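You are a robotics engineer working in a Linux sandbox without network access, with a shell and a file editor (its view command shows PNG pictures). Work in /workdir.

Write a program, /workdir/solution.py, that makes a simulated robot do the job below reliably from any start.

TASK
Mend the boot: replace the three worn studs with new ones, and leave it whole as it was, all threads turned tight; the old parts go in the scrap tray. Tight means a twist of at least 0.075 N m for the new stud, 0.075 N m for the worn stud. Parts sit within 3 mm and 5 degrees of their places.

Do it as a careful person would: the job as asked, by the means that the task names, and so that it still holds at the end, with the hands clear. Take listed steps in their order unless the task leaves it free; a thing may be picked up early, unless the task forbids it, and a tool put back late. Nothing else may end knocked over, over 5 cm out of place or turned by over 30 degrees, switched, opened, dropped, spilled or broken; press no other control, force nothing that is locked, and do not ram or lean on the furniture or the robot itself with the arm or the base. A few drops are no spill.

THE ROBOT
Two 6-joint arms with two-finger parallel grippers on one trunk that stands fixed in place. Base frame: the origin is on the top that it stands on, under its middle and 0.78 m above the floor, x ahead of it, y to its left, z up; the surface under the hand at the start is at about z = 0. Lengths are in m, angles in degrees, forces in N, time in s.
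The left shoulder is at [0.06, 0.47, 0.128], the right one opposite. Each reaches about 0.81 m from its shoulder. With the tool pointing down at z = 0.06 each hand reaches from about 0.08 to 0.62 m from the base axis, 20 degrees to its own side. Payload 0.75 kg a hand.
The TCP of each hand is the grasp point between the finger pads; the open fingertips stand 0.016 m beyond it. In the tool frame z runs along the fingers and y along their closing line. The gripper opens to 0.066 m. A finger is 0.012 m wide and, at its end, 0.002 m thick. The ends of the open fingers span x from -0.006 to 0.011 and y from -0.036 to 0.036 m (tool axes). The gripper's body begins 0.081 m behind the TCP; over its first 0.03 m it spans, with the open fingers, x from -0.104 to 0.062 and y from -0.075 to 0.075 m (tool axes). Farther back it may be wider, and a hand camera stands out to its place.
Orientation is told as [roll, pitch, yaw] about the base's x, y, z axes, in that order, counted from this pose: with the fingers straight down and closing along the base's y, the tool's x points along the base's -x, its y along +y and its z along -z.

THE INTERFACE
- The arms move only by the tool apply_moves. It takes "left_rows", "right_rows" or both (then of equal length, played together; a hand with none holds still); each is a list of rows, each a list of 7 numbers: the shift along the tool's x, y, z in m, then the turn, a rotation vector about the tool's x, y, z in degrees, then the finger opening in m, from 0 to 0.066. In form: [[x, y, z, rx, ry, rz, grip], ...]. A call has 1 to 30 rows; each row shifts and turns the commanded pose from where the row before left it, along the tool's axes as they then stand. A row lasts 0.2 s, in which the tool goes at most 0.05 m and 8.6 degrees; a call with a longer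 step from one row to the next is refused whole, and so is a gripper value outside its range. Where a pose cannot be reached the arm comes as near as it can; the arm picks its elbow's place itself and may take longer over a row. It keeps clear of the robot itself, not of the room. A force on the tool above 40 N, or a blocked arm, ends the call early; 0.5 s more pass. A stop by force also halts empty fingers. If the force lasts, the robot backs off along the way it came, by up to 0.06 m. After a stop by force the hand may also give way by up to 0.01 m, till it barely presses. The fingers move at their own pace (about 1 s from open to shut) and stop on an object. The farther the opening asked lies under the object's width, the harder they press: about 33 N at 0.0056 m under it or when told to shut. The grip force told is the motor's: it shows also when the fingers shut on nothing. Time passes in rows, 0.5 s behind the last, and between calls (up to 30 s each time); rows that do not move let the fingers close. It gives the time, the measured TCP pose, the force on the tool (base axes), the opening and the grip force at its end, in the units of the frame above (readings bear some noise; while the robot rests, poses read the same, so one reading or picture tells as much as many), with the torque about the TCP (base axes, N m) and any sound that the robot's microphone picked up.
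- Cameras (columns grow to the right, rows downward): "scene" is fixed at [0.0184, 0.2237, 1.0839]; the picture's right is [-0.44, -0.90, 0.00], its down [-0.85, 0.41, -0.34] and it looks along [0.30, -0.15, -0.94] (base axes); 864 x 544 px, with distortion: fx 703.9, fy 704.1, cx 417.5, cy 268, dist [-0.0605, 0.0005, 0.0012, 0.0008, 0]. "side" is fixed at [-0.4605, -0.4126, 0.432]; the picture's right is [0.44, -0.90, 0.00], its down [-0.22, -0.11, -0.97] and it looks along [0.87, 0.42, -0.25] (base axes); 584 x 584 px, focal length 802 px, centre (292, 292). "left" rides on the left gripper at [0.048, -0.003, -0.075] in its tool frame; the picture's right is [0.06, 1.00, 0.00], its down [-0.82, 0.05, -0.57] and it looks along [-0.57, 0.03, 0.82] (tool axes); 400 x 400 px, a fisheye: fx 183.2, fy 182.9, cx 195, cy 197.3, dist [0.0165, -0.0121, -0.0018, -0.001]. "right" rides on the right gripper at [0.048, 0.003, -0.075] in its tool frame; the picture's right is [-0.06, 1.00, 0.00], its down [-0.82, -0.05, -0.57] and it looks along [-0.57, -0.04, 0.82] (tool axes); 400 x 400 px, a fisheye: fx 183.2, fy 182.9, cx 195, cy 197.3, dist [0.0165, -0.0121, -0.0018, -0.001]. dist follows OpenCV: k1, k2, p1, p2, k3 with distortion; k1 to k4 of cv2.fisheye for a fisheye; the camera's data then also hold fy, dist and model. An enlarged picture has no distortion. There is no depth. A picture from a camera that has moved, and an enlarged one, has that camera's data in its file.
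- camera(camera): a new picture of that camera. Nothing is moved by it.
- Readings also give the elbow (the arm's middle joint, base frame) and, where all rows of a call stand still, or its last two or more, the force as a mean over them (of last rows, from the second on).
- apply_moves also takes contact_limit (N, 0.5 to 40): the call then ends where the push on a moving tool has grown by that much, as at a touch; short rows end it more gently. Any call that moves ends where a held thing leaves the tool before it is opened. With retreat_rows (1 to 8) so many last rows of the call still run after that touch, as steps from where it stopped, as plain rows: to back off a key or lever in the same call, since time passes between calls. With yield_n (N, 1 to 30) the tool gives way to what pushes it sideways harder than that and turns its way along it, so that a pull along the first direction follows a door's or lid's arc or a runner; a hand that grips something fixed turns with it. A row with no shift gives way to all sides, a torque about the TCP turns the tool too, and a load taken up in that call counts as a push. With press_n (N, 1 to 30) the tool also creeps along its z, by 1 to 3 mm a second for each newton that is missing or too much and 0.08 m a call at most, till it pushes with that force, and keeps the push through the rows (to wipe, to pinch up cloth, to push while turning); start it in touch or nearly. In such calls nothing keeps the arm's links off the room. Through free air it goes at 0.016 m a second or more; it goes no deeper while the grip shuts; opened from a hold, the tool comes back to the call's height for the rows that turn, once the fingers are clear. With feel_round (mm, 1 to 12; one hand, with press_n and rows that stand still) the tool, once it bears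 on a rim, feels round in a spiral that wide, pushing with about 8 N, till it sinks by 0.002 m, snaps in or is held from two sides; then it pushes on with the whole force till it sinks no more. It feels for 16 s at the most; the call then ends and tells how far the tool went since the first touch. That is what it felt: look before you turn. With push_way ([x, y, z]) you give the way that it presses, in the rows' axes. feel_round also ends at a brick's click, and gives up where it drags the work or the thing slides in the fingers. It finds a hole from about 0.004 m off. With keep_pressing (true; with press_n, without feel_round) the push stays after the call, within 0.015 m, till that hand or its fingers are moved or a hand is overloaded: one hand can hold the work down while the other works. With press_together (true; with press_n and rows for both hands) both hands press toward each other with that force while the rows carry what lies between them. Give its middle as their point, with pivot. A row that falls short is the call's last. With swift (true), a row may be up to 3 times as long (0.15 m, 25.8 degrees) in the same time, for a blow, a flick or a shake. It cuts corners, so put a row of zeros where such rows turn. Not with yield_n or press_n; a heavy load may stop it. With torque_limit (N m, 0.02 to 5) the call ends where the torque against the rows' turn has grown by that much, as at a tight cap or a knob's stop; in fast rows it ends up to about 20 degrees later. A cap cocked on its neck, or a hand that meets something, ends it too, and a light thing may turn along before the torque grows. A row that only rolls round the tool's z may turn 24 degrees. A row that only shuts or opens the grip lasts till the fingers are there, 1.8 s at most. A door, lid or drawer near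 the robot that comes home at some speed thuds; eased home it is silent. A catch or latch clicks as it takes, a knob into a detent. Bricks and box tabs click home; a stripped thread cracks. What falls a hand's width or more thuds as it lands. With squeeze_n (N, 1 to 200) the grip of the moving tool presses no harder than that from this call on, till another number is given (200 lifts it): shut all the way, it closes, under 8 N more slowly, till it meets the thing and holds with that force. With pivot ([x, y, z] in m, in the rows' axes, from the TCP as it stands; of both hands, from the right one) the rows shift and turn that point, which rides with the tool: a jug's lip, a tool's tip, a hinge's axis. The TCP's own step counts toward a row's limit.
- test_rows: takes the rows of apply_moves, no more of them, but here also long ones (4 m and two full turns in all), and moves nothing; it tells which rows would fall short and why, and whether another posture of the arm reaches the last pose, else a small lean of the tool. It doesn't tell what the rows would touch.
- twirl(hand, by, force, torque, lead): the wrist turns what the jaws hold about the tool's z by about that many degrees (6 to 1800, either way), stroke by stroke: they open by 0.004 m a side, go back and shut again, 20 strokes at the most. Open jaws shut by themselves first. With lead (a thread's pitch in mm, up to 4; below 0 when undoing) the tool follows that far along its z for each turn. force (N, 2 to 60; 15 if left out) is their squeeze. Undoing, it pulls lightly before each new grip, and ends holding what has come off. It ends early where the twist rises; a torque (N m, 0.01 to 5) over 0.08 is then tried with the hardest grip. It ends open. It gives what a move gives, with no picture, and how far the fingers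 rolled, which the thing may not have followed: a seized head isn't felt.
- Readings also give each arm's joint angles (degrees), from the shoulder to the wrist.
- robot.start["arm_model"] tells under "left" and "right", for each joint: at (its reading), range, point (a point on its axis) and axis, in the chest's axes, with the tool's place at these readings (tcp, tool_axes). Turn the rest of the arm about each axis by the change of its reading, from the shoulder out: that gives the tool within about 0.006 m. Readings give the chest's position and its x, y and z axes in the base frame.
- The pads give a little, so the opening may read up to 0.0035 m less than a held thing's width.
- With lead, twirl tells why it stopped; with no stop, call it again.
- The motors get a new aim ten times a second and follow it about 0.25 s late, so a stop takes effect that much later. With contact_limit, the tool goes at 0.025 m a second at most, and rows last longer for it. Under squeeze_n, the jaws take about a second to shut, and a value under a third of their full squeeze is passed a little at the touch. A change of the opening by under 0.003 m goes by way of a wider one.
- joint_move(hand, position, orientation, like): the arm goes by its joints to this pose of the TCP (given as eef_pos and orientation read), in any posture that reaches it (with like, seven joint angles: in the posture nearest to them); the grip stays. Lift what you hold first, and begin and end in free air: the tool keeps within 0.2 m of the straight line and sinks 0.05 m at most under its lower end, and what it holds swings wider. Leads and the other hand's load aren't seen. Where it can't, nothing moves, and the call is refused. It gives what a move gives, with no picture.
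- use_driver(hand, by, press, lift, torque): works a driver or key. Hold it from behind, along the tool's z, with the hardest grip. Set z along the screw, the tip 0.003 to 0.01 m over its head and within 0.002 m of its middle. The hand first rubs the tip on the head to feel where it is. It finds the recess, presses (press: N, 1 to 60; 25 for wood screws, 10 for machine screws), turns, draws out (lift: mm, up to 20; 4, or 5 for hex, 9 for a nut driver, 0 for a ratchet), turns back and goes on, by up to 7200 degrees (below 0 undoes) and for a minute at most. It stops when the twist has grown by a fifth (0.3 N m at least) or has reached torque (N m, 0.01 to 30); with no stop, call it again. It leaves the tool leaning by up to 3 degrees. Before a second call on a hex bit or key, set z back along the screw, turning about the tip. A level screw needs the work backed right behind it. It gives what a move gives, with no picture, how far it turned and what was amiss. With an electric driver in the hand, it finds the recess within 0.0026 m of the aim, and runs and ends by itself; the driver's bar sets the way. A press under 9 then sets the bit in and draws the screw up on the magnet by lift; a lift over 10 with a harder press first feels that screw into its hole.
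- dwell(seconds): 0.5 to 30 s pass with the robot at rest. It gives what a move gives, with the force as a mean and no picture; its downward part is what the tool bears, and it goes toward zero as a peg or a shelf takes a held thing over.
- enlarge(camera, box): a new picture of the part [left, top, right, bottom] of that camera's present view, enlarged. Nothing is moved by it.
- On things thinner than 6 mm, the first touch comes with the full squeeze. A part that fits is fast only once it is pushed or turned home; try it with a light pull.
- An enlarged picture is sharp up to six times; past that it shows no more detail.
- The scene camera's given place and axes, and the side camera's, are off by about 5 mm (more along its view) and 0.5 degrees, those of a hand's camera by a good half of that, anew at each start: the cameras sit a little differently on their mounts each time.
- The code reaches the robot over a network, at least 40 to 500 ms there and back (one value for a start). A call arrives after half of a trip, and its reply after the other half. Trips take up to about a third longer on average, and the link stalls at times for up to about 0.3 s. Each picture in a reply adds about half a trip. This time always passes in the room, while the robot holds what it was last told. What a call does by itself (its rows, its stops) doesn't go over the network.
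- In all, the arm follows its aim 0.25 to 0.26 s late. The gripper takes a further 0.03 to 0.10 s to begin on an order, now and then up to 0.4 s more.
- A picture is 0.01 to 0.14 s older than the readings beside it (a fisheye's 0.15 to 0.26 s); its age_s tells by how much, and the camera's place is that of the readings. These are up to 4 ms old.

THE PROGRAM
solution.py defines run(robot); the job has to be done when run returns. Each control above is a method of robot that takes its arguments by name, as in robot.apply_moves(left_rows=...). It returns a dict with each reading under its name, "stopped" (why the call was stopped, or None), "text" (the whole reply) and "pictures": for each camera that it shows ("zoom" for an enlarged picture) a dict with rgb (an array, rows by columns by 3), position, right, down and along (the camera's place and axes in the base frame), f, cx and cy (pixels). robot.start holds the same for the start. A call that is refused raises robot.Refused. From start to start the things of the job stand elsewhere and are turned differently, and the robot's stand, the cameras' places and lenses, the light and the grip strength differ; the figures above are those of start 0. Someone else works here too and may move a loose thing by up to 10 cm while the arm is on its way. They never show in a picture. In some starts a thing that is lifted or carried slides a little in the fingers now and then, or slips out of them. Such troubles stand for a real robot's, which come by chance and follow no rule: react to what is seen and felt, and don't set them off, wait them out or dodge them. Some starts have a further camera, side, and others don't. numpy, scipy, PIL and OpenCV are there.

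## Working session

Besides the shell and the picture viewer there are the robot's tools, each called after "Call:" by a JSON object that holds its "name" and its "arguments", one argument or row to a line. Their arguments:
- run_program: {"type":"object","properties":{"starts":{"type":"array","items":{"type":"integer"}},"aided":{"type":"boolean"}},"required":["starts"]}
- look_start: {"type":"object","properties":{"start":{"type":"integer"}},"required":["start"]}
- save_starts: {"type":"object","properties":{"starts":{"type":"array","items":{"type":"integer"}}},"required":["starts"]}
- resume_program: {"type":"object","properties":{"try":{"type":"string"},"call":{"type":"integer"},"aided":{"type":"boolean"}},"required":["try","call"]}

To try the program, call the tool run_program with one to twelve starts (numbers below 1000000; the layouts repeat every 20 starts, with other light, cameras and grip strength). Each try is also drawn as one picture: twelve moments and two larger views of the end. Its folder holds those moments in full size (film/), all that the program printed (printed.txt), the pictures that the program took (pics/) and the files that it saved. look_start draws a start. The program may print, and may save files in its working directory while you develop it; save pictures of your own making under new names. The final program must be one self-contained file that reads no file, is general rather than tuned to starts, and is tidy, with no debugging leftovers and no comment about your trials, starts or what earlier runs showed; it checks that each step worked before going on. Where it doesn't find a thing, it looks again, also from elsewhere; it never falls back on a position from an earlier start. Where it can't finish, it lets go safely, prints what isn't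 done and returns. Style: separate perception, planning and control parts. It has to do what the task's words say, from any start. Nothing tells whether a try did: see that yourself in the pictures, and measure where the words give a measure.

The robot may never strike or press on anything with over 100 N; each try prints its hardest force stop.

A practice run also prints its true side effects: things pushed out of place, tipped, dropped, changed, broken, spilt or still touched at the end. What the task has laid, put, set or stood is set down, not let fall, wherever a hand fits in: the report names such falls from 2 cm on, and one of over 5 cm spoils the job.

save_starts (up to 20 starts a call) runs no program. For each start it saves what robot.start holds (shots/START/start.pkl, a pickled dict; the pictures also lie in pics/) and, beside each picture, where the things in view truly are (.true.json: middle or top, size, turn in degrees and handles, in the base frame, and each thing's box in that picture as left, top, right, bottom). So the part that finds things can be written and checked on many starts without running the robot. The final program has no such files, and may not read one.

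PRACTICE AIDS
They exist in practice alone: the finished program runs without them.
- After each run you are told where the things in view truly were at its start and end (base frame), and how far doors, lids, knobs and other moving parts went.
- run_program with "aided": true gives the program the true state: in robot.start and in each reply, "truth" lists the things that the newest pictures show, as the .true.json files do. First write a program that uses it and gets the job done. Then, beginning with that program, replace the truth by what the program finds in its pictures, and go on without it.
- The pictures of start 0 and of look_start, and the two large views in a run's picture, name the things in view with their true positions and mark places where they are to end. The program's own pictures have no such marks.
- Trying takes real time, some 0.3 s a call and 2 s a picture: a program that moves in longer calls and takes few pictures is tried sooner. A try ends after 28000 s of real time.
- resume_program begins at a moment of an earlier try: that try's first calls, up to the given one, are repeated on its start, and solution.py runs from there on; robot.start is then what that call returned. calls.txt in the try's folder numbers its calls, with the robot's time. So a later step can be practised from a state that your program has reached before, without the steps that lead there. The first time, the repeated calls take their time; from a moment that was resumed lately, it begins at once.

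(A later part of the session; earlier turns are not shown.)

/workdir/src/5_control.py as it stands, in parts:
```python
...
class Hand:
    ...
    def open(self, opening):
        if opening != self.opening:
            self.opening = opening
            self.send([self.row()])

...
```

```bash
cd /workdir && cat src/5_control.py src/dev.py; cat o.sh; cat solution.py | tail -40
```

```text
# ======================================================================================
# Control
# ======================================================================================

WIDE, ASIDE, SHUT = 0.066, 0.027, 0.0       # finger openings; at ASIDE they pass round a stud
FIRM, HARDEST = 20, 200                     # squeeze in N
STROKE_END = 150                            # the wrist rolls between these readings, either way
FRICTION_BAND = np.array([0.2, 0.6, 0.35, 0.3, 0.35, 0.3])      # how far each joint trails its command


class Dropped(Trouble):
    """The held stud has left the fingers."""


class Hand:
    """Moves one hand to true poses, by way of the survey's correction of its readings."""

    def __init__(self, robot, side, survey):
        self.robot, self.side, self.survey = robot, side, survey
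        self.chain = survey.chains[side]
        self.reach = Reach(self.chain)
        self.reading = robot.start
        self.opening = WIDE
        self.lead = np.zeros(6)             # how far the command is ahead of each joint

    # ---- Readings

    @property
    def joints(self):
        return read_joints(self.reading, self.side)

    @property
    def pose(self):
        return self.survey.correction(self.side, self.joints) @ read_tool(self.reading, self.side)

    @property
    def wrist(self):
        """The wrist's roll; it rises when tightening."""
        return self.chain.roll_sign * self.joints[5]

    @property
    def width(self):
        return self.reading[self.side + "_grip_width"]

    @property
    def holding(self):
        return self.opening == SHUT and self.width > 0.004

    @property
    def lift(self):
        """The upward force on the tool."""
        return self.reading.get(self.side + "_mean force", self.reading[self.side + "_contact_force"])[2]

    @property
    def twisting(self):
        """The torque with which the wrist tightens."""
        return -np.dot(self.reading[self.side + "_ft_torque"], read_tool(self.reading, self.side).R[:, 2])

    # ---- Rows

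    def row(self, shift=(0, 0, 0), vector=(0, 0, 0)):
        return [float(v) for v in (*shift, *vector, self.opening)]

    def rows_by(self, motion, step=0.03):
        vector = turn_vector(motion.R)
        count = int(max(1, np.ceil(norm(motion.p) / step), np.ceil(norm(vector) / 8)))
        return [self.row(turn(vector * k / count).T @ motion.p / count, vector / count) for k in range(count)]

    def send(self, rows, **options):
        """Play the rows; gives why they were stopped, or None."""
        was_holding = self.holding
        for first in range(0, len(rows), 30):
            self.reading = self.robot.apply_moves(**{self.side + "_rows": rows[first:first + 30]}, **options)
            if self.reading["stopped"]:
                self.lead = np.zeros(6)
                break
        log_call(self, len(rows), options)  #DEV
        if was_holding and self.opening == SHUT and not self.holding:
            raise Dropped("a stud slipped out of the fingers")
        return self.reading["stopped"]

    def send_freely(self, rows):
        stopped = self.send(rows)
        if stopped:
            raise Trouble(f"the {self.side} hand met something ({stopped})")

    # ---- Moves

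    def readings_for(self, goal, joints):
        """What the pose and the joints will read when the tool is truly at the goal."""
        offset = self.chain.forward(self.joints)[0].p - read_tool(self.reading, self.side).p
        for _ in range(2):
            read = self.survey.correction(self.side, joints).inverse() @ goal
            joints = self.chain.inverse(read.shifted(offset), joints)
        return read, joints

    def rows_along(self, poses, step=0.03):
        rows, last, joints = [], read_tool(self.reading, self.side), self.joints
        for pose in poses:
            read, after = self.readings_for(pose, joints)
            rows += self.rows_by(last.inverse() @ read, step)
            self.lead = np.clip(self.lead + after - joints, -FRICTION_BAND, FRICTION_BAND)
            last, joints = read, after
        return rows

    def go(self, goal, step=0.03):
        self.send_freely(self.rows_along(self.reach.leg(self.pose, goal), step))

    def settle(self, goal, across=0.0008, along=0.0015, tries=6):
        """Correct the pose in small steps that allow for the joints' friction; gives what is left."""
        for attempt in range(tries + 1):
            error = pinch_of(goal) - pinch_of(self.pose)
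            turned = norm(turn_vector(goal.R @ self.pose.R.T))
            if attempt == tries or (norm(error[:2]) < across and abs(error[2]) < along and turned < 1.5):
                log("settle", attempt, error / MM, turned)  #DEV
                return error
            joints, read = self.joints, read_tool(self.reading, self.side)
            model = self.chain.forward(joints)[0]
            step = self.chain.inverse(model @ read.inverse() @ self.readings_for(goal, joints)[0], joints) - joints
            command = step + np.clip(abs(step) / 0.15, 0, 1) * (np.sign(step) * FRICTION_BAND - self.lead)
            self.send_freely(self.rows_by(model.inverse() @ self.chain.forward(joints + command)[0], 0.006))
            self.lead = np.clip(self.lead + command - (self.joints - joints), -FRICTION_BAND, FRICTION_BAND)

    def rise_to(self, z):
        if pinch_of(self.pose)[2] < z - 0.012:
            self.go(self.reach.above(self.pose, z), 0.015)

    def travel(self, goal, z):
        """Go straight up to the height z, then over to the goal, rolling on the spot first."""
        self.rise_to(z)
        angle = self.reach.twist_of(goal) - self.reach.twist_of(self.pose)
        if abs(angle) > 40:
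            self.send_freely(self.roll_rows(angle))
        self.go(goal)

    def upward_rows(self, distance, step=0.005):
        up = self.pose.R.T @ UP
        self.lead = FRICTION_BAND * np.sign(
            self.readings_for(self.pose.shifted(distance * UP), self.joints)[1] - self.joints)
        return self.rows_by(Pose(up * distance, np.eye(3)), step)

    # ---- Fingers and wrist

    def open(self, opening):
        if opening != self.opening:
            self.opening = opening
            self.send([self.row()])

    def shut(self, squeeze):
        self.opening = SHUT
        self.send([self.row()], squeeze_n=squeeze)
        return self.holding

    def roll_rows(self, angle, pitch=0.0, rate=23):
        count = int(max(1, np.ceil(abs(angle) / rate)))
        return [self.row((0, 0, pitch * MM * angle / 360 / count), (0, 0, angle / count))] * count

    def roll_to(self, wrist, pitch=0.0, rate=23, **options):
        """Gives how far the wrist rolled, and why it was stopped."""
        before = self.wrist
        stopped = self.send(self.roll_rows(wrist - before, pitch, rate), **options)
        return self.wrist - before, stopped

    def swing_back(self, wrist):
        """Let go of a stud and roll round it to another wrist angle."""
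        self.opening = ASIDE
        self.send_freely([self.row()] + self.roll_rows(wrist - self.wrist))

    def comes_away(self):
        """Pull lightly on the held stud: does it rise, or is it still in its thread?"""
        start = pinch_of(self.pose)[2]
        for pull in range(7):
            self.send(self.upward_rows(0.005) + [self.row()] * 2)
            if pinch_of(self.pose)[2] - start > 0.003:
                return True
            if pull and self.lift < -12:
                break
        return False

    def tighten(self, torque):
        """Twist a seated stud home in small steps. Gives whether the torque was reached, and the angle."""
        self.shut(HARDEST)
        start, width = self.wrist, self.width
        while self.wrist - start < 20 and self.wrist < 170 and self.width < width + 0.001:
            if self.send(self.roll_rows(2.5) + [self.row()] * 2):
                break
            if self.twisting > torque:
                return True, self.wrist - start
        return False, self.wrist - start


import pickle, os
np.set_printoptions(precision=1, suppress=True, linewidth=200)
DBG = []
def say(*a):
    with open('out.txt', 'a') as f: f.write(' '.join(('%.3g' % x) if isinstance(x, float) else str(x) for x in a) + '\n')
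def debug_patch(patch, u, text):
    im = patch.rgb; k = 300 / im.shape[0]; im = cv2.resize(im, (300, 300), interpolation=cv2.INTER_CUBIC)
    for q in u: cv2.circle(im, tuple(int(v) for v in np.round(((q + patch.half + .5) * k - .5) * 16)), 10, (0, 255, 0), -1, cv2.LINE_AA, 4)
    cv2.putText(im, text, (2, 16), 0, .55, (255, 255, 0)); DBG.append(im)
    del DBG[:-400]
def sheet(name, ims=None, cols=8, sz=190):
    from PIL import Image
    ims = DBG if ims is None else ims
    W = Image.new('RGB', (cols * sz, max(1, (len(ims) + cols - 1) // cols) * sz))
    for i, im in enumerate(ims): W.paste(Image.fromarray(im).resize((sz, sz), Image.LANCZOS), ((i % cols) * sz, (i // cols) * sz))
    W.save(name)
def near(r, p, rad=.03):
    return [(t['name'][:4], t['centre'], t['yaw'], t['tilt']) for t in r.get('truth', []) if 'stud' in t['name'] and np.linalg.norm(np.array(t['centre'][:2]) - p[:2]) < rad]
def log(*a): say('   ', *a)
def log_call(h, n, options):
    r = h.reading; P = h.pose
    say('  #%d t%.0f %s n%d' % (CALLS[0], r['t'], h.side[0], n), options or '', pinch_of(P) / MM, 'lean %.1f w%.0f el%.0f g%.1f' % (lean_of(P), h.wrist, h.joints[2], h.width / MM),
        'F', np.array(r[h.side + '_contact_force']), 'Tz %.2f' % h.twisting, (r['stopped'] or '')[:70], near(r, pinch_of(P), .015) if h.opening == 0 else '', ' '.join(l for l in r['text'].split('\n') if 'sound' in l.lower() or 'hear' in l.lower()))
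CALLS = [0]
class Counted:
    def __init__(s, robot): s.__dict__['r'] = robot
    def __getattr__(s, k):
        v = getattr(s.r, k)
        if k in ('apply_moves', 'camera', 'enlarge', 'dwell', 'twirl', 'joint_move'):
            def f(**kw):
                CALLS[0] += 1; return v(**kw)
            return f
        return v
cat $(ls -d runs/*|tail -1)/out.txt
    patch = Patch(view, middle, 34, 4)
    u, normals, _ = patch.draw(pad, points, tangents)
    score, shift = peaks(patch.search(u, normals, 44), -1, 3, 1)[0]
    for _ in range(3):
        moved = pad.shifted(patch.eye + patch.ray(shift) * patch.distance - middle)
        u, normals, _ = patch.draw(moved, points, tangents)
        gap, quality = patch.nearest_edges(u, normals, 3.0)
        weight = quality / (1 + gap ** 2)
        shift = shift + np.linalg.lstsq(normals * weight[:, None], gap * weight, rcond=None)[0]
    debug_patch(patch, u, "finger %.2f" % score)  #DEV
    return middle, patch.ray(shift), score


import pickle, os
np.set_printoptions(precision=1, suppress=True, linewidth=200)
DBG = []
def say(*a):
    with open('out.txt', 'a') as f: f.write(' '.join(('%.3g' % x) if isinstance(x, float) else str(x) for x in a) + '\n')
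def debug_patch(patch, u, text):
    im = patch.rgb; k = 300 / im.shape[0]; im = cv2.resize(im, (300, 300), interpolation=cv2.INTER_CUBIC)
    for q in u: cv2.circle(im, tuple(int(v) for v in np.round(((q + patch.half + .5) * k - .5) * 16)), 10, (0, 255, 0), -1, cv2.LINE_AA, 4)
    cv2.putText(im, text, (2, 16), 0, .55, (255, 255, 0)); DBG.append(im)
    del DBG[:-400]
def sheet(name, ims=None, cols=8, sz=190):
    from PIL import Image
    ims = DBG if ims is None else ims
    W = Image.new('RGB', (cols * sz, max(1, (len(ims) + cols - 1) // cols) * sz))
    for i, im in enumerate(ims): W.paste(Image.fromarray(im).resize((sz, sz), Image.LANCZOS), ((i % cols) * sz, (i // cols) * sz))
    W.save(name)
def near(r, p, rad=.03):
    return [(t['name'][:4], t['centre'], t['yaw'], t['tilt']) for t in r.get('truth', []) if 'stud' in t['name'] and np.linalg.norm(np.array(t['centre'][:2]) - p[:2]) < rad]
def run(robot):
    r=robot.start; rows={}
    for h,sg in (('left',1),('right',-1)):
        T=read_tool(r,h); d=T.R.T@(np.array([.3,sg*.47,.33])-T.p)/16; rows[h+'_rows']=[[*map(float,d),0,0,0,.066]]*16
    robot.apply_moves(**rows)
    pic=robot.camera(camera='scene')['pictures']['scene']; v=View(pic); P=[pic]
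    sole=find_sole(v,np.array([.35,0,.13])); rack=find_rack(v,level(sole.middle,.03))
    for b in (sole,rack): P.append(robot.enlarge(camera='scene',box=v.box(b.outline,.015))['pictures']['zoom'])
    pickle.dump(P,open('d.pkl','wb'))
```

```bash
cd /workdir && cat dev/est.py; cat dev/base.py; cat dev/e9.py dev/e8.py dev/e7.py; ls runs runs/012* | head -60
```

```text
def cross(a,b):
    return np.stack([a[...,1]*b[...,2]-a[...,2]*b[...,1],a[...,2]*b[...,0]-a[...,0]*b[...,2],a[...,0]*b[...,1]-a[...,1]*b[...,0]],-1)
def rot(axis,deg):
    K=skew(axis); a=np.radians(deg); return np.eye(3)+np.sin(a)*K+(1-np.cos(a))*K@K
class Chain:
    def __init__(s,start,side):
        m=start['arm_model'][side]; base=np.array(start['chest position'])
        s.q0=np.array(m['at'])[J6]; s.lim=np.array(m['range'])[J6]
        s.pts=np.array(m['point'])[J6]+base; s.axs=unit(np.array(m['axis'],float)[J6]); s.tcp=np.array(m['tcp'])+base
        u,_,vt=np.linalg.svd(np.array(m['tool_axes']).T); s.R=u@vt
    def fk(s,q):
        R=np.eye(3); t=np.zeros(3); P=[];A=[]
        for p0,a0,d in zip(s.pts,s.axs,q-s.q0):
            p=R@p0+t; a=R@a0; P.append(p);A.append(a); D=rot(a,d); R=D@R; t=D@(t-p)+p
        return R@s.tcp+t,R@s.R,np.array(P),np.array(A)
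    def ik(s,p,R,q):
        q=np.array(q,float)
        for _ in range(40):
            pk,Rk,P,A=s.fk(q); e=np.r_[p-pk,.2*np.radians(logR(R@Rk.T))]
            if np.linalg.norm(e)<2e-6: break
            J=np.vstack([cross(A,pk-P).T,.2*A.T]); d=np.degrees(np.linalg.solve(J.T@J+1e-6*np.eye(6),J.T@e))
            q=q+d*min(1,15/abs(d).max()); q[2]=max(q[2],13)
        return q,np.linalg.norm(e)
    def loads(s,P,A):
        com=[(P[1]+P[2])/2,(P[2]+P[4])/2,P[5]]
        return np.array([sum(7.5*cross(A[j],c-P[j])[2]*0+7.5*A[j]@cross(c-P[j],np.array([0,0,-1.])) for c in com[k:]) for j,k in enumerate([0,0,1,2,2,2])])
class Survey:
    def __init__(s,start):
        s.x=np.zeros(0); s.x0=np.zeros(0); s.sg=np.zeros(0); s.ix={}; s.looks=[]; s.direct=[]; s.chain={}; s.mount={}
        for h in ('left','right'):
            s.chain[h]=Chain(start,h); pic=start['pictures'][h]; R=R_of(start[h+'_orientation'])
            s.mount[h]=(R.T@(pic['position']-start[h+'_eef_pos']),R.T@cam_axes(pic))
            s.add((h,'bias'),np.zeros(6),[1,1.5,1.5,2.5,2.5,3.5]); s.add((h,'flex'),np.zeros(6),[.01,.25,.3,.6,.6,.01])
            s.add((h,'mount'),np.zeros(6),[.003]*3+[.35]*3)
    def add(s,key,x0,sg):
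        n=len(s.x); s.ix[key]=np.arange(n,n+len(x0)); s.x=np.r_[s.x,x0]; s.x0=np.r_[s.x0,x0]; s.sg=np.r_[s.sg,sg]
    def get(s,key): return s.x[s.ix[key]]
    def point(s,w): return np.r_[s.get(('xy',w['id'])),s.get(('z',w['level']))]
    def warp(s,h,q):
        _,_,P,A=s.chain[h].fk(q); tau=s.chain[h].loads(P,A); d=s.get((h,'bias'))+s.get((h,'flex'))*tau
        R=np.eye(3); t=np.zeros(3)
        for p,a,x in zip(P,A,d):
            D=rot(a,x); t=R@(p-D@p)+t; R=R@D
        return R,t,P@R.T*0+P,A,tau
    def tool(s,h,r):
        D,t,*_=s.warp(h,np.array(r[h+'_joint angles'])[J6]); return D@r[h+'_eef_pos']+t,D@R_of(r[h+'_orientation'])
    def new_look(s,h,r):
        l=dict(h=h,q=np.array(r[h+'_joint angles'])[J6],p=np.array(r[h+'_eef_pos']),R=R_of(r[h+'_orientation']),obs={},key=('look',len(s.looks)))
        s.add(l['key'],np.zeros(6),[.0002]*3+[.1]*3); s.looks.append(l); return l
    def camera(s,l):
        J=np.zeros((6,len(s.x))); e=s.get(l['key']); k=np.pi/180; h=l['h']
        J[:,s.ix[l['key']]]=np.diag([1,1,1,k,k,k])
        if h=='scene': return l['p']+e[:3],rv(e[3:])@l['R'],J
        D,t,P,A,tau=s.warp(h,l['q']); m=s.get((h,'mount')); R=D@l['R']
        C=D@l['p']+t+R@(s.mount[h][0]+m[:3])+e[:3]; Rc=rv(e[3:])@R@rv(m[3:])@s.mount[h][1]
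        C0=l['p']+l['R']@(s.mount[h][0]+m[:3])
        G=np.vstack([cross(A,C0-P).T,A.T])*k
        J[:,s.ix[h,'bias']]=G; J[:,s.ix[h,'flex']]=G*tau
        J[:3,s.ix[h,'mount'][:3]]=R; J[3:,s.ix[h,'mount'][3:]]=R*k
        return C,Rc,J
    def bearing(s,cam,w,ref,B=None):
        C,Rc,J=cam; v=s.point(w)+ref-C; D=np.linalg.norm(v); z=v/D
        G=np.hstack([-B/D,B@skew(z)])@J
        G[:,np.r_[s.ix['xy',w['id']],s.ix['z',w['level']]]]+=B/D
        return B@z,G
    def solve(s,its=3):
        for _ in range(its):
            rows=[np.diag(1/s.sg)]; rhs=[(s.x0-s.x)/s.sg]
            for key,val,W in s.direct:
                G=np.zeros((len(W),len(s.x))); G[:,s.ix[key]]=W; rows.append(G); rhs.append(W@(val-s.get(key)))
            n0=sum(map(len,rhs)); seen=[]
            for l in s.looks:
                if not l['obs']: continue
                cam=s.camera(l)
                for o in l['obs'].values():
                    d=cam[1]@o['ray']; a=unit(cross(d,cam[1][:,1])); B=np.array([a,cross(d,a)])
                    y,G=s.bearing(cam,o['w'],o['ref'],B); rows.append(G/o['sig']); rhs.append(-y/o['sig']); seen.append(o)
            A=np.vstack(rows)*s.sg; b=np.concatenate(rhs); w=np.ones(len(b))
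            for k in range(5):
                H=(A*w[:,None]).T@A; dx=np.linalg.solve(H,A.T@(w*b)); e=np.linalg.norm((b-A@dx)[n0:].reshape(-1,2),axis=1)
                w[n0:]=np.repeat(1/(1+(e/2.5)**2),2)
            s.x=s.x+dx*s.sg
        for o,ee in zip(seen,e): o['res']=ee
        s.cov=np.linalg.inv(H)*np.outer(s.sg,s.sg)
def blank(side):
    return
class Hand(Arm):
    """relative moves to true poses"""
    def __init__(s,robot,side,S):
        Arm.__init__(s,robot,side); s.S=S; s.ch=S.chain[side]; s.seen=False
    def q(s): return np.array(s.r[s.side+'_joint angles'])[J6]
    def true(s): return s.S.tool(s.side,s.r)
    def to_read(s,p,R):
        q=s.q()
        for _ in range(3):
            D,t,*_=s.S.warp(s.side,q); pr,Rr=D.T@(p-t),D.T@R; q,e=s.ch.ik(pr,Rr,q)
        return pr,Rr,q,e
    def rel(s,d,w=np.zeros(3),grip=None,step=.02,ang=7,hold=0,**kw):
        s.cp,s.cR=s.pose(); return s.move(s.cp+d,rv(w)@s.cR,grip,step,ang,hold,**kw)
    def goto(s,p,R,grip=None,n=1,tol=.0007,**kw):
        for i in range(n):
            pr,Rr,q,e=s.to_read(np.array(p),R); p0,R0_=s.pose()
            if i and np.linalg.norm(pr-p0)<tol: break
            s.rel(pr-p0,logR(Rr@R0_.T),grip,**kw)
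        pt,Rt=s.true(); say('goto',i+1,'err',np.round((pt-p)*1e3,1),np.round(logR(Rt@R.T),1),'ik',round(e*1e3,1),'q',s.q())
    def st(s,tag=''):
        r=s.r;h=s.side; pt,Rt=s.true()
        say(tag,'t',r['t'],'true',np.round(pt*1e3,1),np.round(rpy_of(Rt),1),'F',r[h+'_contact_force'],'T',r[h+'_ft_torque'],'g',r[h+'_grip_width'],r[h+'_gripper_force'],'stop',r['stopped'])
def survey_look(a,W,nz=0,target=None):
    S=a.S; a.rel(np.zeros(3),hold=1); l=S.new_look(a.side,a.r); pic=a.pic(tag='full'); a.full=pic
    for w in W: w['p']=S.point(w)
    C,Rc,_=S.camera(l)
    if not a.seen: C,Rc,v=coarse(pic,C,Rc,W)
    def take(pc,w,sig,win):
        o=locate(pc,C,Rc,S.point(w),w['kind'],[w['yaw']],win,w['boss'])
        if o['score']>(.27 if pc is pic else .45): l['obs'][w['id']]=dict(w=w,ray=o['ray'],ref=o['ref'],sig=sig,score=o['score'])
    for w in W:
        if w['kind'] in CAP and in_view(pic,C,Rc,w['p']): take(pic,w,.4/183,4)
    S.solve(); C,Rc,_=S.camera(l); obs=l['obs']; a.seen=True
    chosen=[target] if target in obs else []
    while len(chosen)<min(nz,len(obs)):
        chosen.append(max([i for i in obs if i not in chosen],key=lambda i:obs[i]['score']*min([np.linalg.norm(obs[i]['ray']-obs[j]['ray']) for j in chosen]+[1])))
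    for i in chosen[:nz]:
        z=a.pic(zoom_box(pic,C,Rc,W[i]['p']+[0,0,.008]),tag='z'); take(z,W[i],.0006,3)
    S.solve(); C,Rc,_=S.camera(l); a.cam=(C,Rc); h=a.side
    say('  look',{i:round(float(o['res']),1) for i,o in obs.items()},'resid',np.round(S.get(l['key'])*[1e3,1e3,1e3,1,1,1],2),'mount',np.round(S.get((h,'mount'))*[1e3,1e3,1e3,1,1,1],1),'sd',np.round(np.sqrt(np.diag(S.cov))[S.ix[h,'mount'][:3]]*1e3,1))
def truth_survey(start):
    S=Survey(start); W=world_from_truth(start)
    S.add(('z','boot'),[.141],[.0002]); S.add(('z','rack'),[.026],[.0003])
    for i,w in enumerate(W): w['id']=i; w['level']='boot' if w['boss'] else 'rack'; S.add(('xy',i),w['p'][:2],[.0002]*2)
    return S,W
def near(r,p,rad=.03):
    return [(t['name'][:4],t['centre'],t['yaw'],t['tilt']) for t in r.get('truth',[]) if 'stud' in t['name'] and np.linalg.norm(np.array(t['centre'][:2])-p[:2])<rad]
def extra(r): return ' | '.join(l for l in r['text'].split('\n') if not l.startswith(('left_','right_','chest','t:','right joints','left joints')))
def save_state(S,W,name='state.pkl'): pickle.dump(({k:v for k,v in S.__dict__.items() if k!='chain'},W),open(name,'wb'))
def load_state(name,start):
    d,W=pickle.load(open(name,'rb')); S=Survey.__new__(Survey); S.__dict__.update(d)
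    s0=pickle.load(open('/workdir/shots/%d/start.pkl'%start,'rb')); S.chain={h:Chain(s0,h) for h in ('left','right')}
    return S,W
def roll(a,deg,dz=0,grip=None,rate=20,hold=0,**kw):
    if grip is not None: a.grip=grip
    n=int(max(1,np.ceil(abs(deg)/rate)))
    a.r=a.robot.apply_moves(**{a.side+'_rows':[[0,0,dz/n,0,0,deg/n,a.grip]]*n+[[0,0,0,0,0,0,a.grip]]*hold},**kw); return a.r
def grip(a,g,**kw):
    a.grip=g; a.r=a.robot.apply_moves(**{a.side+'_rows':[[0,0,0,0,0,0,g]]},**kw); return a.r
def side_pic(a,P,half=33):
    pic=a.S.__dict__.get('sidepic')
    if pic is None:
        s0=pickle.load(open('/workdir/shots/%d/start.pkl'%START,'rb')); pic=s0['pictures']['side']
    u=to_pixels(pic,cam_axes(pic).T@(P-pic['position'])); half=max(half,49)
    a.pic([u[0]-half,u[1]-half,u[0]+half,u[1]+half],cam='side'); return near({'truth':LOG[-1]['truth']},P)
def finger_edges(s,w):
    y=s*w/2/MM
    segs=[seg(np.array(a),np.array(b),14) for a,b in [((8.43,y,16.5),(-1.16,y,16.6)),((-1.16,y,16.6),(-8.28,y+s*2.03,-3.5)),((8.43,y+s*2.7,16.5),(12.07,y+s*10.8,-1.5))]]
    return np.vstack([p for p,_ in segs])*MM,np.vstack([t for _,t in segs])
def finger_cal(a,dbg=None):
    S=a.S;h=a.side;w=a.r[h+'_grip_width']; m=S.get((h,'mount')); C=S.mount[h][0]+m[:3]; Rc=rv(m[3:])@S.mount[h][1]
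    rows=[];rhs=[]
    for s in (-1,1):
        P,T=finger_edges(s,w); ref=P.mean(0)
        pic=a.pic(zoom_box(a.full,C,Rc,ref,.024),tag='fing')
        pa=Patch(pic,C,Rc,ref,34,4); u=pa.px(P); t=unit(pa.px(P+T*1e-4)-u); n=np.stack([-t[:,1],t[:,0]],1)
        acc=pa.search(u,n,44); iy,ix=np.unravel_index(acc.argmax(),acc.shape); sh=np.array([ix-44.,iy-44.])
        for it in range(3):
            Cn=C-(pa.ray(pa.h+sh)-pa.V[:,2])*pa.D; u=pa.px(P+C-Cn)
            off,wt=pa.edges(u,n,3.); wt=wt/(1+off**2); sh=sh+np.linalg.lstsq(n*wt[:,None],off*wt,rcond=None)[0]
        B=pa.V[:,:2].T; G=np.hstack([-B/pa.D,B@skew(pa.V[:,2])*np.pi/180]); sig=.00012/pa.D
        rows.append(G/sig); rhs.append((B@pa.ray(pa.h+sh)+G@m)/sig); say('finger',round(acc.max(),2),sh/4)
    G=np.vstack(rows); y=np.concatenate(rhs); val=np.linalg.lstsq(G,y,rcond=None)[0]
    t=np.linalg.lstsq(G[:,:3],y-G[:,3:]@m[3:],rcond=None)[0]; say('finger-only mount',t*1e3,'was',m[:3]*1e3)
    S.direct.append(((h,'mount'),val,G)); S.solve()
def Rtool(yaw,lean=np.zeros(3)): return rv(lean)@R_of([0,0,yaw])
def yaw_of(R): return np.degrees(np.arctan2(-R[0,1],R[1,1]))
def roll_to(a,q6,grip_=None,**kw):
    sgn=1 if a.side=='right' else -1
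    return roll(a,sgn*(q6-a.q()[5]),grip=grip_,**kw)
def tip_pos(a):
    p,R=a.true(); return p+R[:,2]*.012
def go_tip(a,P,R,grip=None,**kw): a.goto(np.array(P)-R[:,2]*.012,R,grip,**kw)
import numpy as np, pickle, time
from scipy.spatial.transform import Rotation as Rot
R0=np.diag([-1.,1.,-1.])
def R_of(o): return Rot.from_euler('xyz',o,degrees=True).as_matrix()@R0
def rpy_of(R): return Rot.from_matrix(R@R0.T).as_euler('xyz',degrees=True)
def rv(v): return Rot.from_rotvec(np.radians(v)).as_matrix()
def logR(R): return np.degrees(Rot.from_matrix(R).as_rotvec())
np.set_printoptions(precision=4,suppress=True,linewidth=160)
LOG=[]
class Arm:
    def __init__(s,robot,side):
        s.robot=robot; s.side=side; s.r=robot.start; s.grip=robot.start[side+'_grip_width']
        s.grip=min(s.grip,0.066)
        s.cp,s.cR=s.pose()
    def pose(s): return np.array(s.r[s.side+'_eef_pos']),R_of(s.r[s.side+'_orientation'])
    def show(s,tag=''):
        r=s.r;h=s.side
        say(tag,'t',r['t'],'p',r[h+'_eef_pos'],'o',r[h+'_orientation'],'F',r[h+'_contact_force'],'T',r[h+'_ft_torque'],'g',r[h+'_grip_width'],r[h+'_gripper_force'],'q',r[h+'_joint angles'],'| cmd',s.cp,np.round(rpy_of(s.cR),1),'stop',r['stopped'])
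    def rows_to(s,p,R,grip,step=0.02,ang=6):
        n=int(max(1,np.ceil(np.linalg.norm(p-s.cp)/step),np.ceil(np.linalg.norm(logR(s.cR.T@R))/ang)))
        w=logR(s.cR.T@R)/n; d=(p-s.cp)/n; Rk=s.cR; rows=[]
        for i in range(n):
            rows.append([*map(float,Rk.T@d),*map(float,w),float(grip)]); Rk=Rk@rv(w)
        return rows
    def move(s,p,R=None,grip=None,step=0.02,ang=6,hold=0,**kw):
        if grip is not None: s.grip=grip
        if R is None: R=s.cR
        p=np.array(p,float)
        rows=s.rows_to(p,R,s.grip,step,ang)+[[0,0,0,0,0,0,s.grip]]*hold
        for i in range(0,len(rows),30):
            s.r=s.robot.apply_moves(**{s.side+'_rows':rows[i:i+30]},**kw)
        s.cp,s.cR=p,R
        return s.r
    def pic(s,box=None,tag='',cam=None):
        cam=cam or s.side
        r=s.robot.camera(camera=cam) if box is None else s.robot.enlarge(camera=cam,box=[int(b) for b in box])
        pic=r['pictures']['zoom' if box is not None else cam]
        LOG.append(dict(tag=tag,cam=cam,pic=pic,box=box,r={k:v for k,v in s.r.items() if k not in('pictures',)},truth=r.get('truth'),side=s.side))
        return pic
def studs(r):
    return [(t['name'][:4],t['centre'],t['yaw'],t['tilt']) for t in r.get('truth',[]) if 'stud' in t['name']]
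def dump(name='log.pkl'): pickle.dump(LOG,open(name,'wb'))
def run(robot):
    S=Survey(robot.start); D={}
    A={h:Hand(robot,h,S) for h in ('left','right')}
    for h,sg in (('left',1),('right',-1)):
        A[h].goto([.3,sg*.47,.33],R_of([0,0,0]))
    r=robot.camera(camera='scene'); pic=r['pictures']['scene']
    rng=np.random.default_rng(0)
    for h,sg,tgt in (('left',1,[.36,.03,.23]),('right',-1,[.34,-.14,.22])):
        a=A[h]; a.goto(tgt,R_of([0,0,-sg*55])); qc=a.q(); L=[]
        pc,Rc,*_=a.ch.fk(qc)
        for k in range(50):
            per=np.array([14,18,12,16,10,20]); step=np.array([.3,.4,.4,.6,.6,.6])*np.where(((k+per//4)//(per//2))%2,-1,1)
            qn=qc+step; pn,Rn,*_=a.ch.fk(qn)
            a.r=robot.apply_moves(**{h+'_rows':[[*map(float,Rc.T@(pn-pc)),*map(float,logR(Rc.T@Rn)),.066]]})
            qc,pc,Rc=qn,pn,Rn; p,R,P,Ax=a.ch.fk(a.q())
            J=np.vstack([cross(Ax,p-P).T,Ax.T]); tau=J.T@np.r_[a.r[h+'_contact_force'],a.r[h+'_ft_torque']]
            L.append(np.r_[qc,a.q(),tau])
        D[h]=np.array(L); a.goto([.3,sg*.47,.33],R_of([0,0,0]))
    pickle.dump((D,pic),open('d.pkl','wb'))
START=0
def run(robot):
    S,W=load_state('/workdir/runs/010_start0/state.pkl',0)
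    a=Hand(robot,'right',S); a.seen=True; P=W[0]['p']
    grip(a,.027); a.st('open'); say(near(a.r,P))
    for k in range(12):
        roll(a,-240)
        go_tip(a,P+[0,0,.0085+.005-k*.00067],R_of([0,0,120]),n=3,step=.005)
        grip(a,0,squeeze_n=20); g=a.r['right_grip_width']; y0=a.q()[5]
        roll(a,240,.00067,rate=20,torque_limit=.06); a.st('do %d %.4f turned %.0f'%(k,g,a.q()[5]-y0)); say(near(a.r,P))
        if a.r['stopped']: break
        grip(a,.027)
    save_state(S,W)
    say(side_pic(a,P))
    grip(a,0,squeeze_n=200)
    for k in range(24):
        if a.q()[5]>168: break
        roll(a,5,0,hold=2); say(k,a.q()[5],a.r['right_ft_torque'],a.r['right_grip_width'],a.r['right_gripper_force'],near(a.r,P),extra(a.r))
    dump()
START=0
def run(robot):
    S,W=load_state('/workdir/runs/009_start0/state.pkl',0)
    S.looks=S.looks[:2]; W[6]['kind']='new'
    a=Hand(robot,'right',S); a.seen=True; a.grip=.04; P=W[0]['p']; Q=W[6]['p']; R=R_of([0,0,180])
    a.goto(Q+[0,0,.075],R,.066); survey_look(a,W,3,6)
    go_tip(a,Q+[0,0,.028],R,.028,n=3)
    go_tip(a,Q+[0,0,.010],R,.028,n=5,step=.005); a.st('down'); say(side_pic(a,Q+[0,0,.02]))
    grip(a,0,squeeze_n=20); a.st('shut'); say(near(a.r,Q)); a.pic([150,130,240,220],tag='held')
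    p,R1=a.true(); S.inhand=R1.T@(Q-p); say('inhand',S.inhand)
    a.rel(np.array([0,0,.02]),step=.004); a.st('lift'); say(near(a.r,Q)); W[6]['kind']='gone'
    a.goto(Q+[0,0,.18],R)
    R=R_of([0,0,120])
    a.goto(P+[0,0,.06],R); survey_look(a,W,2); a.pic([150,130,240,220],tag='held'); say(near(a.r,P))
    a.goto(P+[0,0,.011]-R@S.inhand,R,n=5); a.st('hover'); say(side_pic(a,P))
    save_state(S,W)
    for k in range(3):
        a.r=robot.apply_moves(right_rows=[[0,0,.001,0,0,0,0]]*10,contact_limit=4); a.st('touch'); say(extra(a.r)); say(near(a.r,P))
        if a.r['stopped']: break
    say(side_pic(a,P))
    for k in range(4):
        roll(a,60,.00017,rate=15,press_n=5); a.st('turn'); say(extra(a.r)); say(near(a.r,P))
    say(side_pic(a,P))
    z0=a.pose()[0][2]; roll(a,0,-.007,hold=2); a.st('pull'); say(extra(a.r),near(a.r,P))
    dump()
runs:
002_start0
003_start0
004_start1
005_start0
006_start0
007_start0
008_start0
009_start0
010_start0
011_start0
012_start1
012_start3
013_start117
013_start158
013_start22
013_start43
013_start67
013_start90

runs/012_start1:
calls.txt
d.pkl
film
film.png
out.txt
pics
printed.txt
solution.py

runs/012_start3:
calls.txt
d.pkl
film
film.png
out.txt
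pics
printed.txt
solution.py
```

View /workdir/start0/pics/000_scene.png

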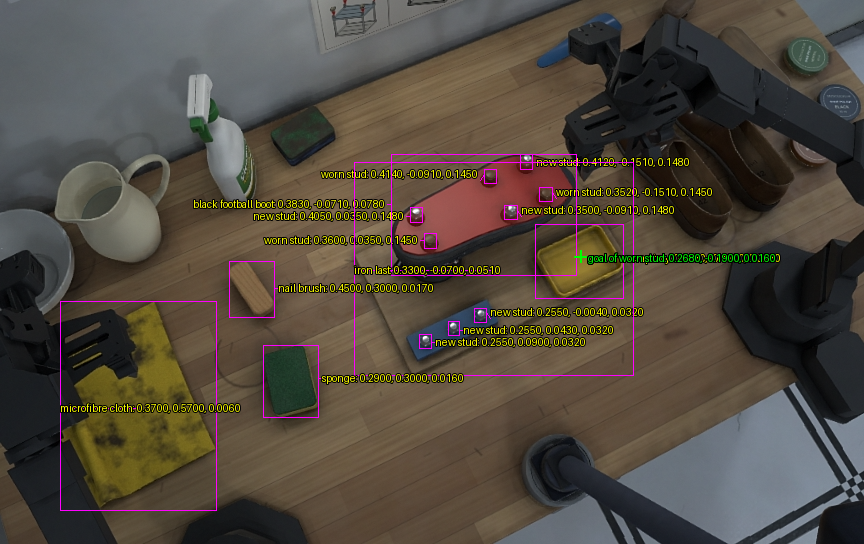

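```bash
cd /workdir && python3 - <<'E'
import pickle,numpy as np
P=pickle.load(open('runs/013_start22/d.pkl','rb'))
for p in P: print({k:(v.shape if k=='rgb' else v) for k,v in p.items()})
s=pickle.load(open('shots/1/start.pkl','rb')); print(s.keys()); print(s['arm_model']['left']['range'],s['arm_model']['right']['range'])
E
cat shots/1/pics/*scene*.true.json | python3 -c "
import json,sys
d=json.load(sys.stdin)
for t in (d if isinstance(d,list) else d.get('things',d)): print(t)" | cut -c1-260; cat runs/010_start0/out.txt | tail -32 | cut -c1-420
```

```text
{'position': array([0.4596, 0.0075, 0.9339]), 'right': array([-0.2641,  0.9645,  0.    ]), 'down': array([ 0.9027,  0.2472, -0.3521]), 'along': array([-0.3396, -0.093 , -0.936 ]), 'f': 650.1, 'cx': 417.5, 'cy': 268.0, 'fy': 650.3, 'dist': array([-0.0605,  0.0005,  0.0012,  0.0008,  0.    ]), 'model': 'radial', 'age_s': 0.141, 'rgb': (544, 864, 3)}
{'position': array([0.4596, 0.0075, 0.9339]), 'right': array([-0.2641,  0.9645,  0.    ]), 'down': array([ 0.9027,  0.2472, -0.3521]), 'along': array([-0.3396, -0.093 , -0.936 ]), 'f': 2214.7, 'cx': 591.3, 'cy': -261.9, 'age_s': 0.118, 'rgb': (544, 864, 3)}
{'position': array([0.4596, 0.0075, 0.9339]), 'right': array([-0.2641,  0.9645,  0.    ]), 'down': array([ 0.9027,  0.2472, -0.3521]), 'along': array([-0.3396, -0.093 , -0.936 ]), 'f': 3863.5, 'cx': 89.0, 'cy': -327.0, 'age_s': 0.122, 'rgb': (544, 864, 3)}
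dict_keys(['stopped', 'text', 't', 'left_eef_pos', 'left_orientation', 'left_contact_force', 'left_ft_torque', 'left_grip_width', 'left_gripper_force', 'left_joint angles', 'left_elbow', 'right_eef_pos', 'right_orientation', 'right_contact_force', 'right_ft_torque', 'right_grip_width', 'right_gripper_force', 'right_joint angles', 'right_elbow', 'chest position', 'chest axes', 'pictures', 'arm_model'])
[[-175.0, 175.0], [-104.0, 70.0], [0.0, 0.0], [2.0, 178.0], [-175.0, 175.0], [-105.0, 126.0], [-175.0, 175.0]] [[-175.0, 175.0], [-104.0, 70.0], [0.0, 0.0], [2.0, 178.0], [-175.0, 175.0], [-105.0, 126.0], [-175.0, 175.0]]
{'name': 'new stud', 'centre': [0.405, 0.135, 0.148], 'size': [0.019, 0.017, 0.026], 'yaw': 180.0, 'tilt': 0, 'foot_top_z': [0.135, 0.16], 'box': [468, 452, 484, 468]}
{'name': 'new stud', 'centre': [0.255, 0.19, 0.032], 'size': [0.019, 0.017, 0.026], 'yaw': 180.0, 'tilt': 0, 'foot_top_z': [0.02, 0.045], 'box': [522, 364, 536, 377]}
{'name': 'new stud', 'centre': [0.255, 0.143, 0.032], 'size': [0.019, 0.017, 0.026], 'yaw': 180.0, 'tilt': 0, 'foot_top_z': [0.02, 0.045], 'box': [490, 356, 504, 369]}
{'name': 'new stud', 'centre': [0.35, 0.009, 0.148], 'size': [0.019, 0.017, 0.026], 'yaw': 180.0, 'tilt': 0, 'foot_top_z': [0.135, 0.16], 'box': [380, 382, 395, 398]}
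{'name': 'new stud', 'centre': [0.412, -0.051, 0.148], 'size': [0.019, 0.017, 0.026], 'yaw': 180.0, 'tilt': 0, 'foot_top_z': [0.135, 0.16], 'box': [320, 418, 336, 435]}
{'name': 'new stud', 'centre': [0.255, 0.096, 0.032], 'size': [0.019, 0.017, 0.026], 'yaw': 180.0, 'tilt': 0, 'foot_top_z': [0.02, 0.045], 'box': [459, 348, 472, 362]}
{'name': 'worn stud', 'centre': [0.36, 0.135, 0.145], 'size': [0.019, 0.017, 0.02], 'yaw': 180.0, 'tilt': 0, 'foot_top_z': [0.135, 0.155], 'box': [476, 416, 492, 431]}
{'name': 'worn stud', 'centre': [0.414, 0.009, 0.145], 'size': [0.019, 0.017, 0.02], 'yaw': 180.0, 'tilt': 0, 'foot_top_z': [0.135, 0.155], 'box': [366, 433, 381, 449]}
{'name': 'worn stud', 'centre': [0.352, -0.051, 0.145], 'size': [0.019, 0.017, 0.02], 'yaw': 180.0, 'tilt': 0, 'foot_top_z': [0.135, 0.155], 'box': [334, 372, 349, 387]}
{'name': 'scrap tray', 'top': [0.268, -0.09, 0.016], 'size': [0.079, 0.114], 'yaw': 180.0}
{'name': 'black football boot', 'centre': [0.383, 0.029, 0.078], 'size': [0.119, 0.309, 0.126], 'yaw': 180.0, 'tilt': 0, 'foot_top_z': [0.016, 0.141], 'box': [285, 362, 515, 482]}
{'name': 'scrap tray', 'centre': [0.268, -0.09, 0.023], 'size': [0.085, 0.12, 0.022], 'yaw': 180.0, 'tilt': 0, 'foot_top_z': [0.012, 0.034], 'box': [296, 297, 387, 368]}
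{'name': 'iron last', 'centre': [0.33, 0.03, 0.051], 'size': [0.22, 0.4, 0.101], 'yaw': 180.0, 'tilt': 0, 'foot_top_z': [0.0, 0.101], 'box': [257, 294, 554, 507]}
{'name': 'sponge', 'centre': [0.29, 0.4, 0.016], 'corners': [[0.339, 0.422, 0.003], [0.251, 0.437, 0.003], [0.241, 0.378, 0.017], [0.329, 0.363, 0.029]], 'top_z': 0.032, 'box': [631, 392, 698, 471]}
{'name': 'spray bottle trigger', 'centre': [0.616, 0.362, 0.225], 'handles': [[0.609, 0.365, 0.22]], 'moves': 'turns', 'axis': [-0.34, -0.94, 0.0], 'pivot': [0.62, 0.361, 0.248], 'now': -0.0, 'shut_open': [0.0, 20.0]}
{'name': 'loafer', 'centre': [0.36, -0.32, 0.042], 'size': [0.297, 0.102, 0.083], 'yaw': 0.0, 'tilt': 0, 'foot_top_z': [0.0, 0.083], 'box': [125, 254, 229, 454]}
[('new ', [0.255, -0.004, 0.032], 180.0, 0)]
shut t 126.2 true [254.7  -4.   46.3] [  -0.2   -0.1 -179.9] F [0.6, 3.4, 7.9] T [-0.19, 0.12, -0.02] g 0.0154 17.4 stop None
[('new ', [0.255, -0.004, 0.032], -180.0, 0)]
inhand [0.0006 0.0001 0.0206]
lift t 128.2 true [253.8  -5.4  50.3] [   0.6   -0.3 -179.7] F [2.2, 4.4, -7.2] T [0.35, -0.12, 0.03] g 0.0154 16.6 stop None
[('new ', [0.254, -0.005, 0.036], -180.0, 0)]
goto 1 err [-0.1 -2.   3.1] [-0.3  0.1  0.4] ik 0.0 q [  68.9   33.8   45.    -5.6  102.9 -113. ]
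goto 1 err [-0.2  0.7  1.1] [0.2 0.4 0.2] ik 0.0 q [ 49.2  16.2  74.1  -5.3  91.3 -72.5]
  look {1: 4.2, 3: 0.5, 7: 0.2} resid [ 0.29 -0.13  0.01 -0.05 -0.14 -0.12] mount [-1.8 -2.1  0.2  0.   0.   0.2] sd [0.2 0.2 0.2]
[('new ', [0.353, -0.153, 0.188], 120.0, 1)]
goto 5 err [-0.3 -0.1  0.1] [-0.  -0.2  0. ] ik 0.0 q [ 49.5  16.2  79.7  -5.8  85.4 -72.1]
hover t 139.5 true [ 351.2 -150.4  172.8] [ -0.2   0.2 120. ] F [-4.3, -4.8, -2.6] T [0.08, -0.1, 0.03] g 0.0154 17.6 stop None
[('new ', [0.353, -0.153, 0.159], 120.0, 1)]
touch t 142.6 true [ 352.8 -148.6  168.1] [ -0.7  -0.  120. ] F [-0.6, -1.4, -0.3] T [0.13, -0.2, 0.02] g 0.0154 17.7 stop stopped in row 10 (right hand): the force on the tool changed by as much as was asked; the commanded pose now lies on the row's line, as far along as the tool got
stopped in row 10 (right hand): the force on the tool changed by as much as was asked; the commanded pose now lies on the row's line, as far along as the tool got
[('new ', [0.354, -0.151, 0.154], 120.0, 1)]
[('new ', [0.354, -0.151, 0.154], 120.0, 1)]
turn t 144.3 true [ 353.1 -148.7  167.6] [-0.2 -0.9 60.1] F [0.8, 0.0, 14.6] T [-0.14, 0.24, 0.03] g 0.0154 16.9 stop None

[('new ', [0.352, -0.151, 0.153], 60.0, 0)]
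turn t 145.7 true [ 354.3 -150.9  167.2] [ 0.5 -0.6  0.4] F [-1.1, -2.8, 9.9] T [0.03, 0.02, 0.02] g 0.0154 17.6 stop None

[('new ', [0.352, -0.151, 0.153], 1.0, 0)]
turn t 147.1 true [ 353.3 -152.9  167. ] [  0.1  -0.1 -59.7] F [-5.4, -7.7, 10.3] T [-0.05, -0.05, 0.05] g 0.0154 17.2 stop None

[('new ', [0.352, -0.151, 0.153], -60.0, 0)]
turn t 148.6 true [ 350.9 -153.   166.5] [  -0.1   -0.4 -119.4] F [-6.1, -8.1, 8.1] T [-0.15, -0.01, 0.05] g 0.0154 17.2 stop None

[('new ', [0.352, -0.151, 0.153], -119.0, 0)]
[('new ', [0.352, -0.151, 0.153], -120.0, 0)]
pull t 150.0 true [ 351.  -152.8  166.6] [  -0.2   -0.6 -119.6] F [-7.2, -9.6, -3.7] T [0.04, -0.18, 0.06] g 0.0154 17.4 stop None
 [('new ', [0.352, -0.151, 0.153], -120.0, 0)]
```

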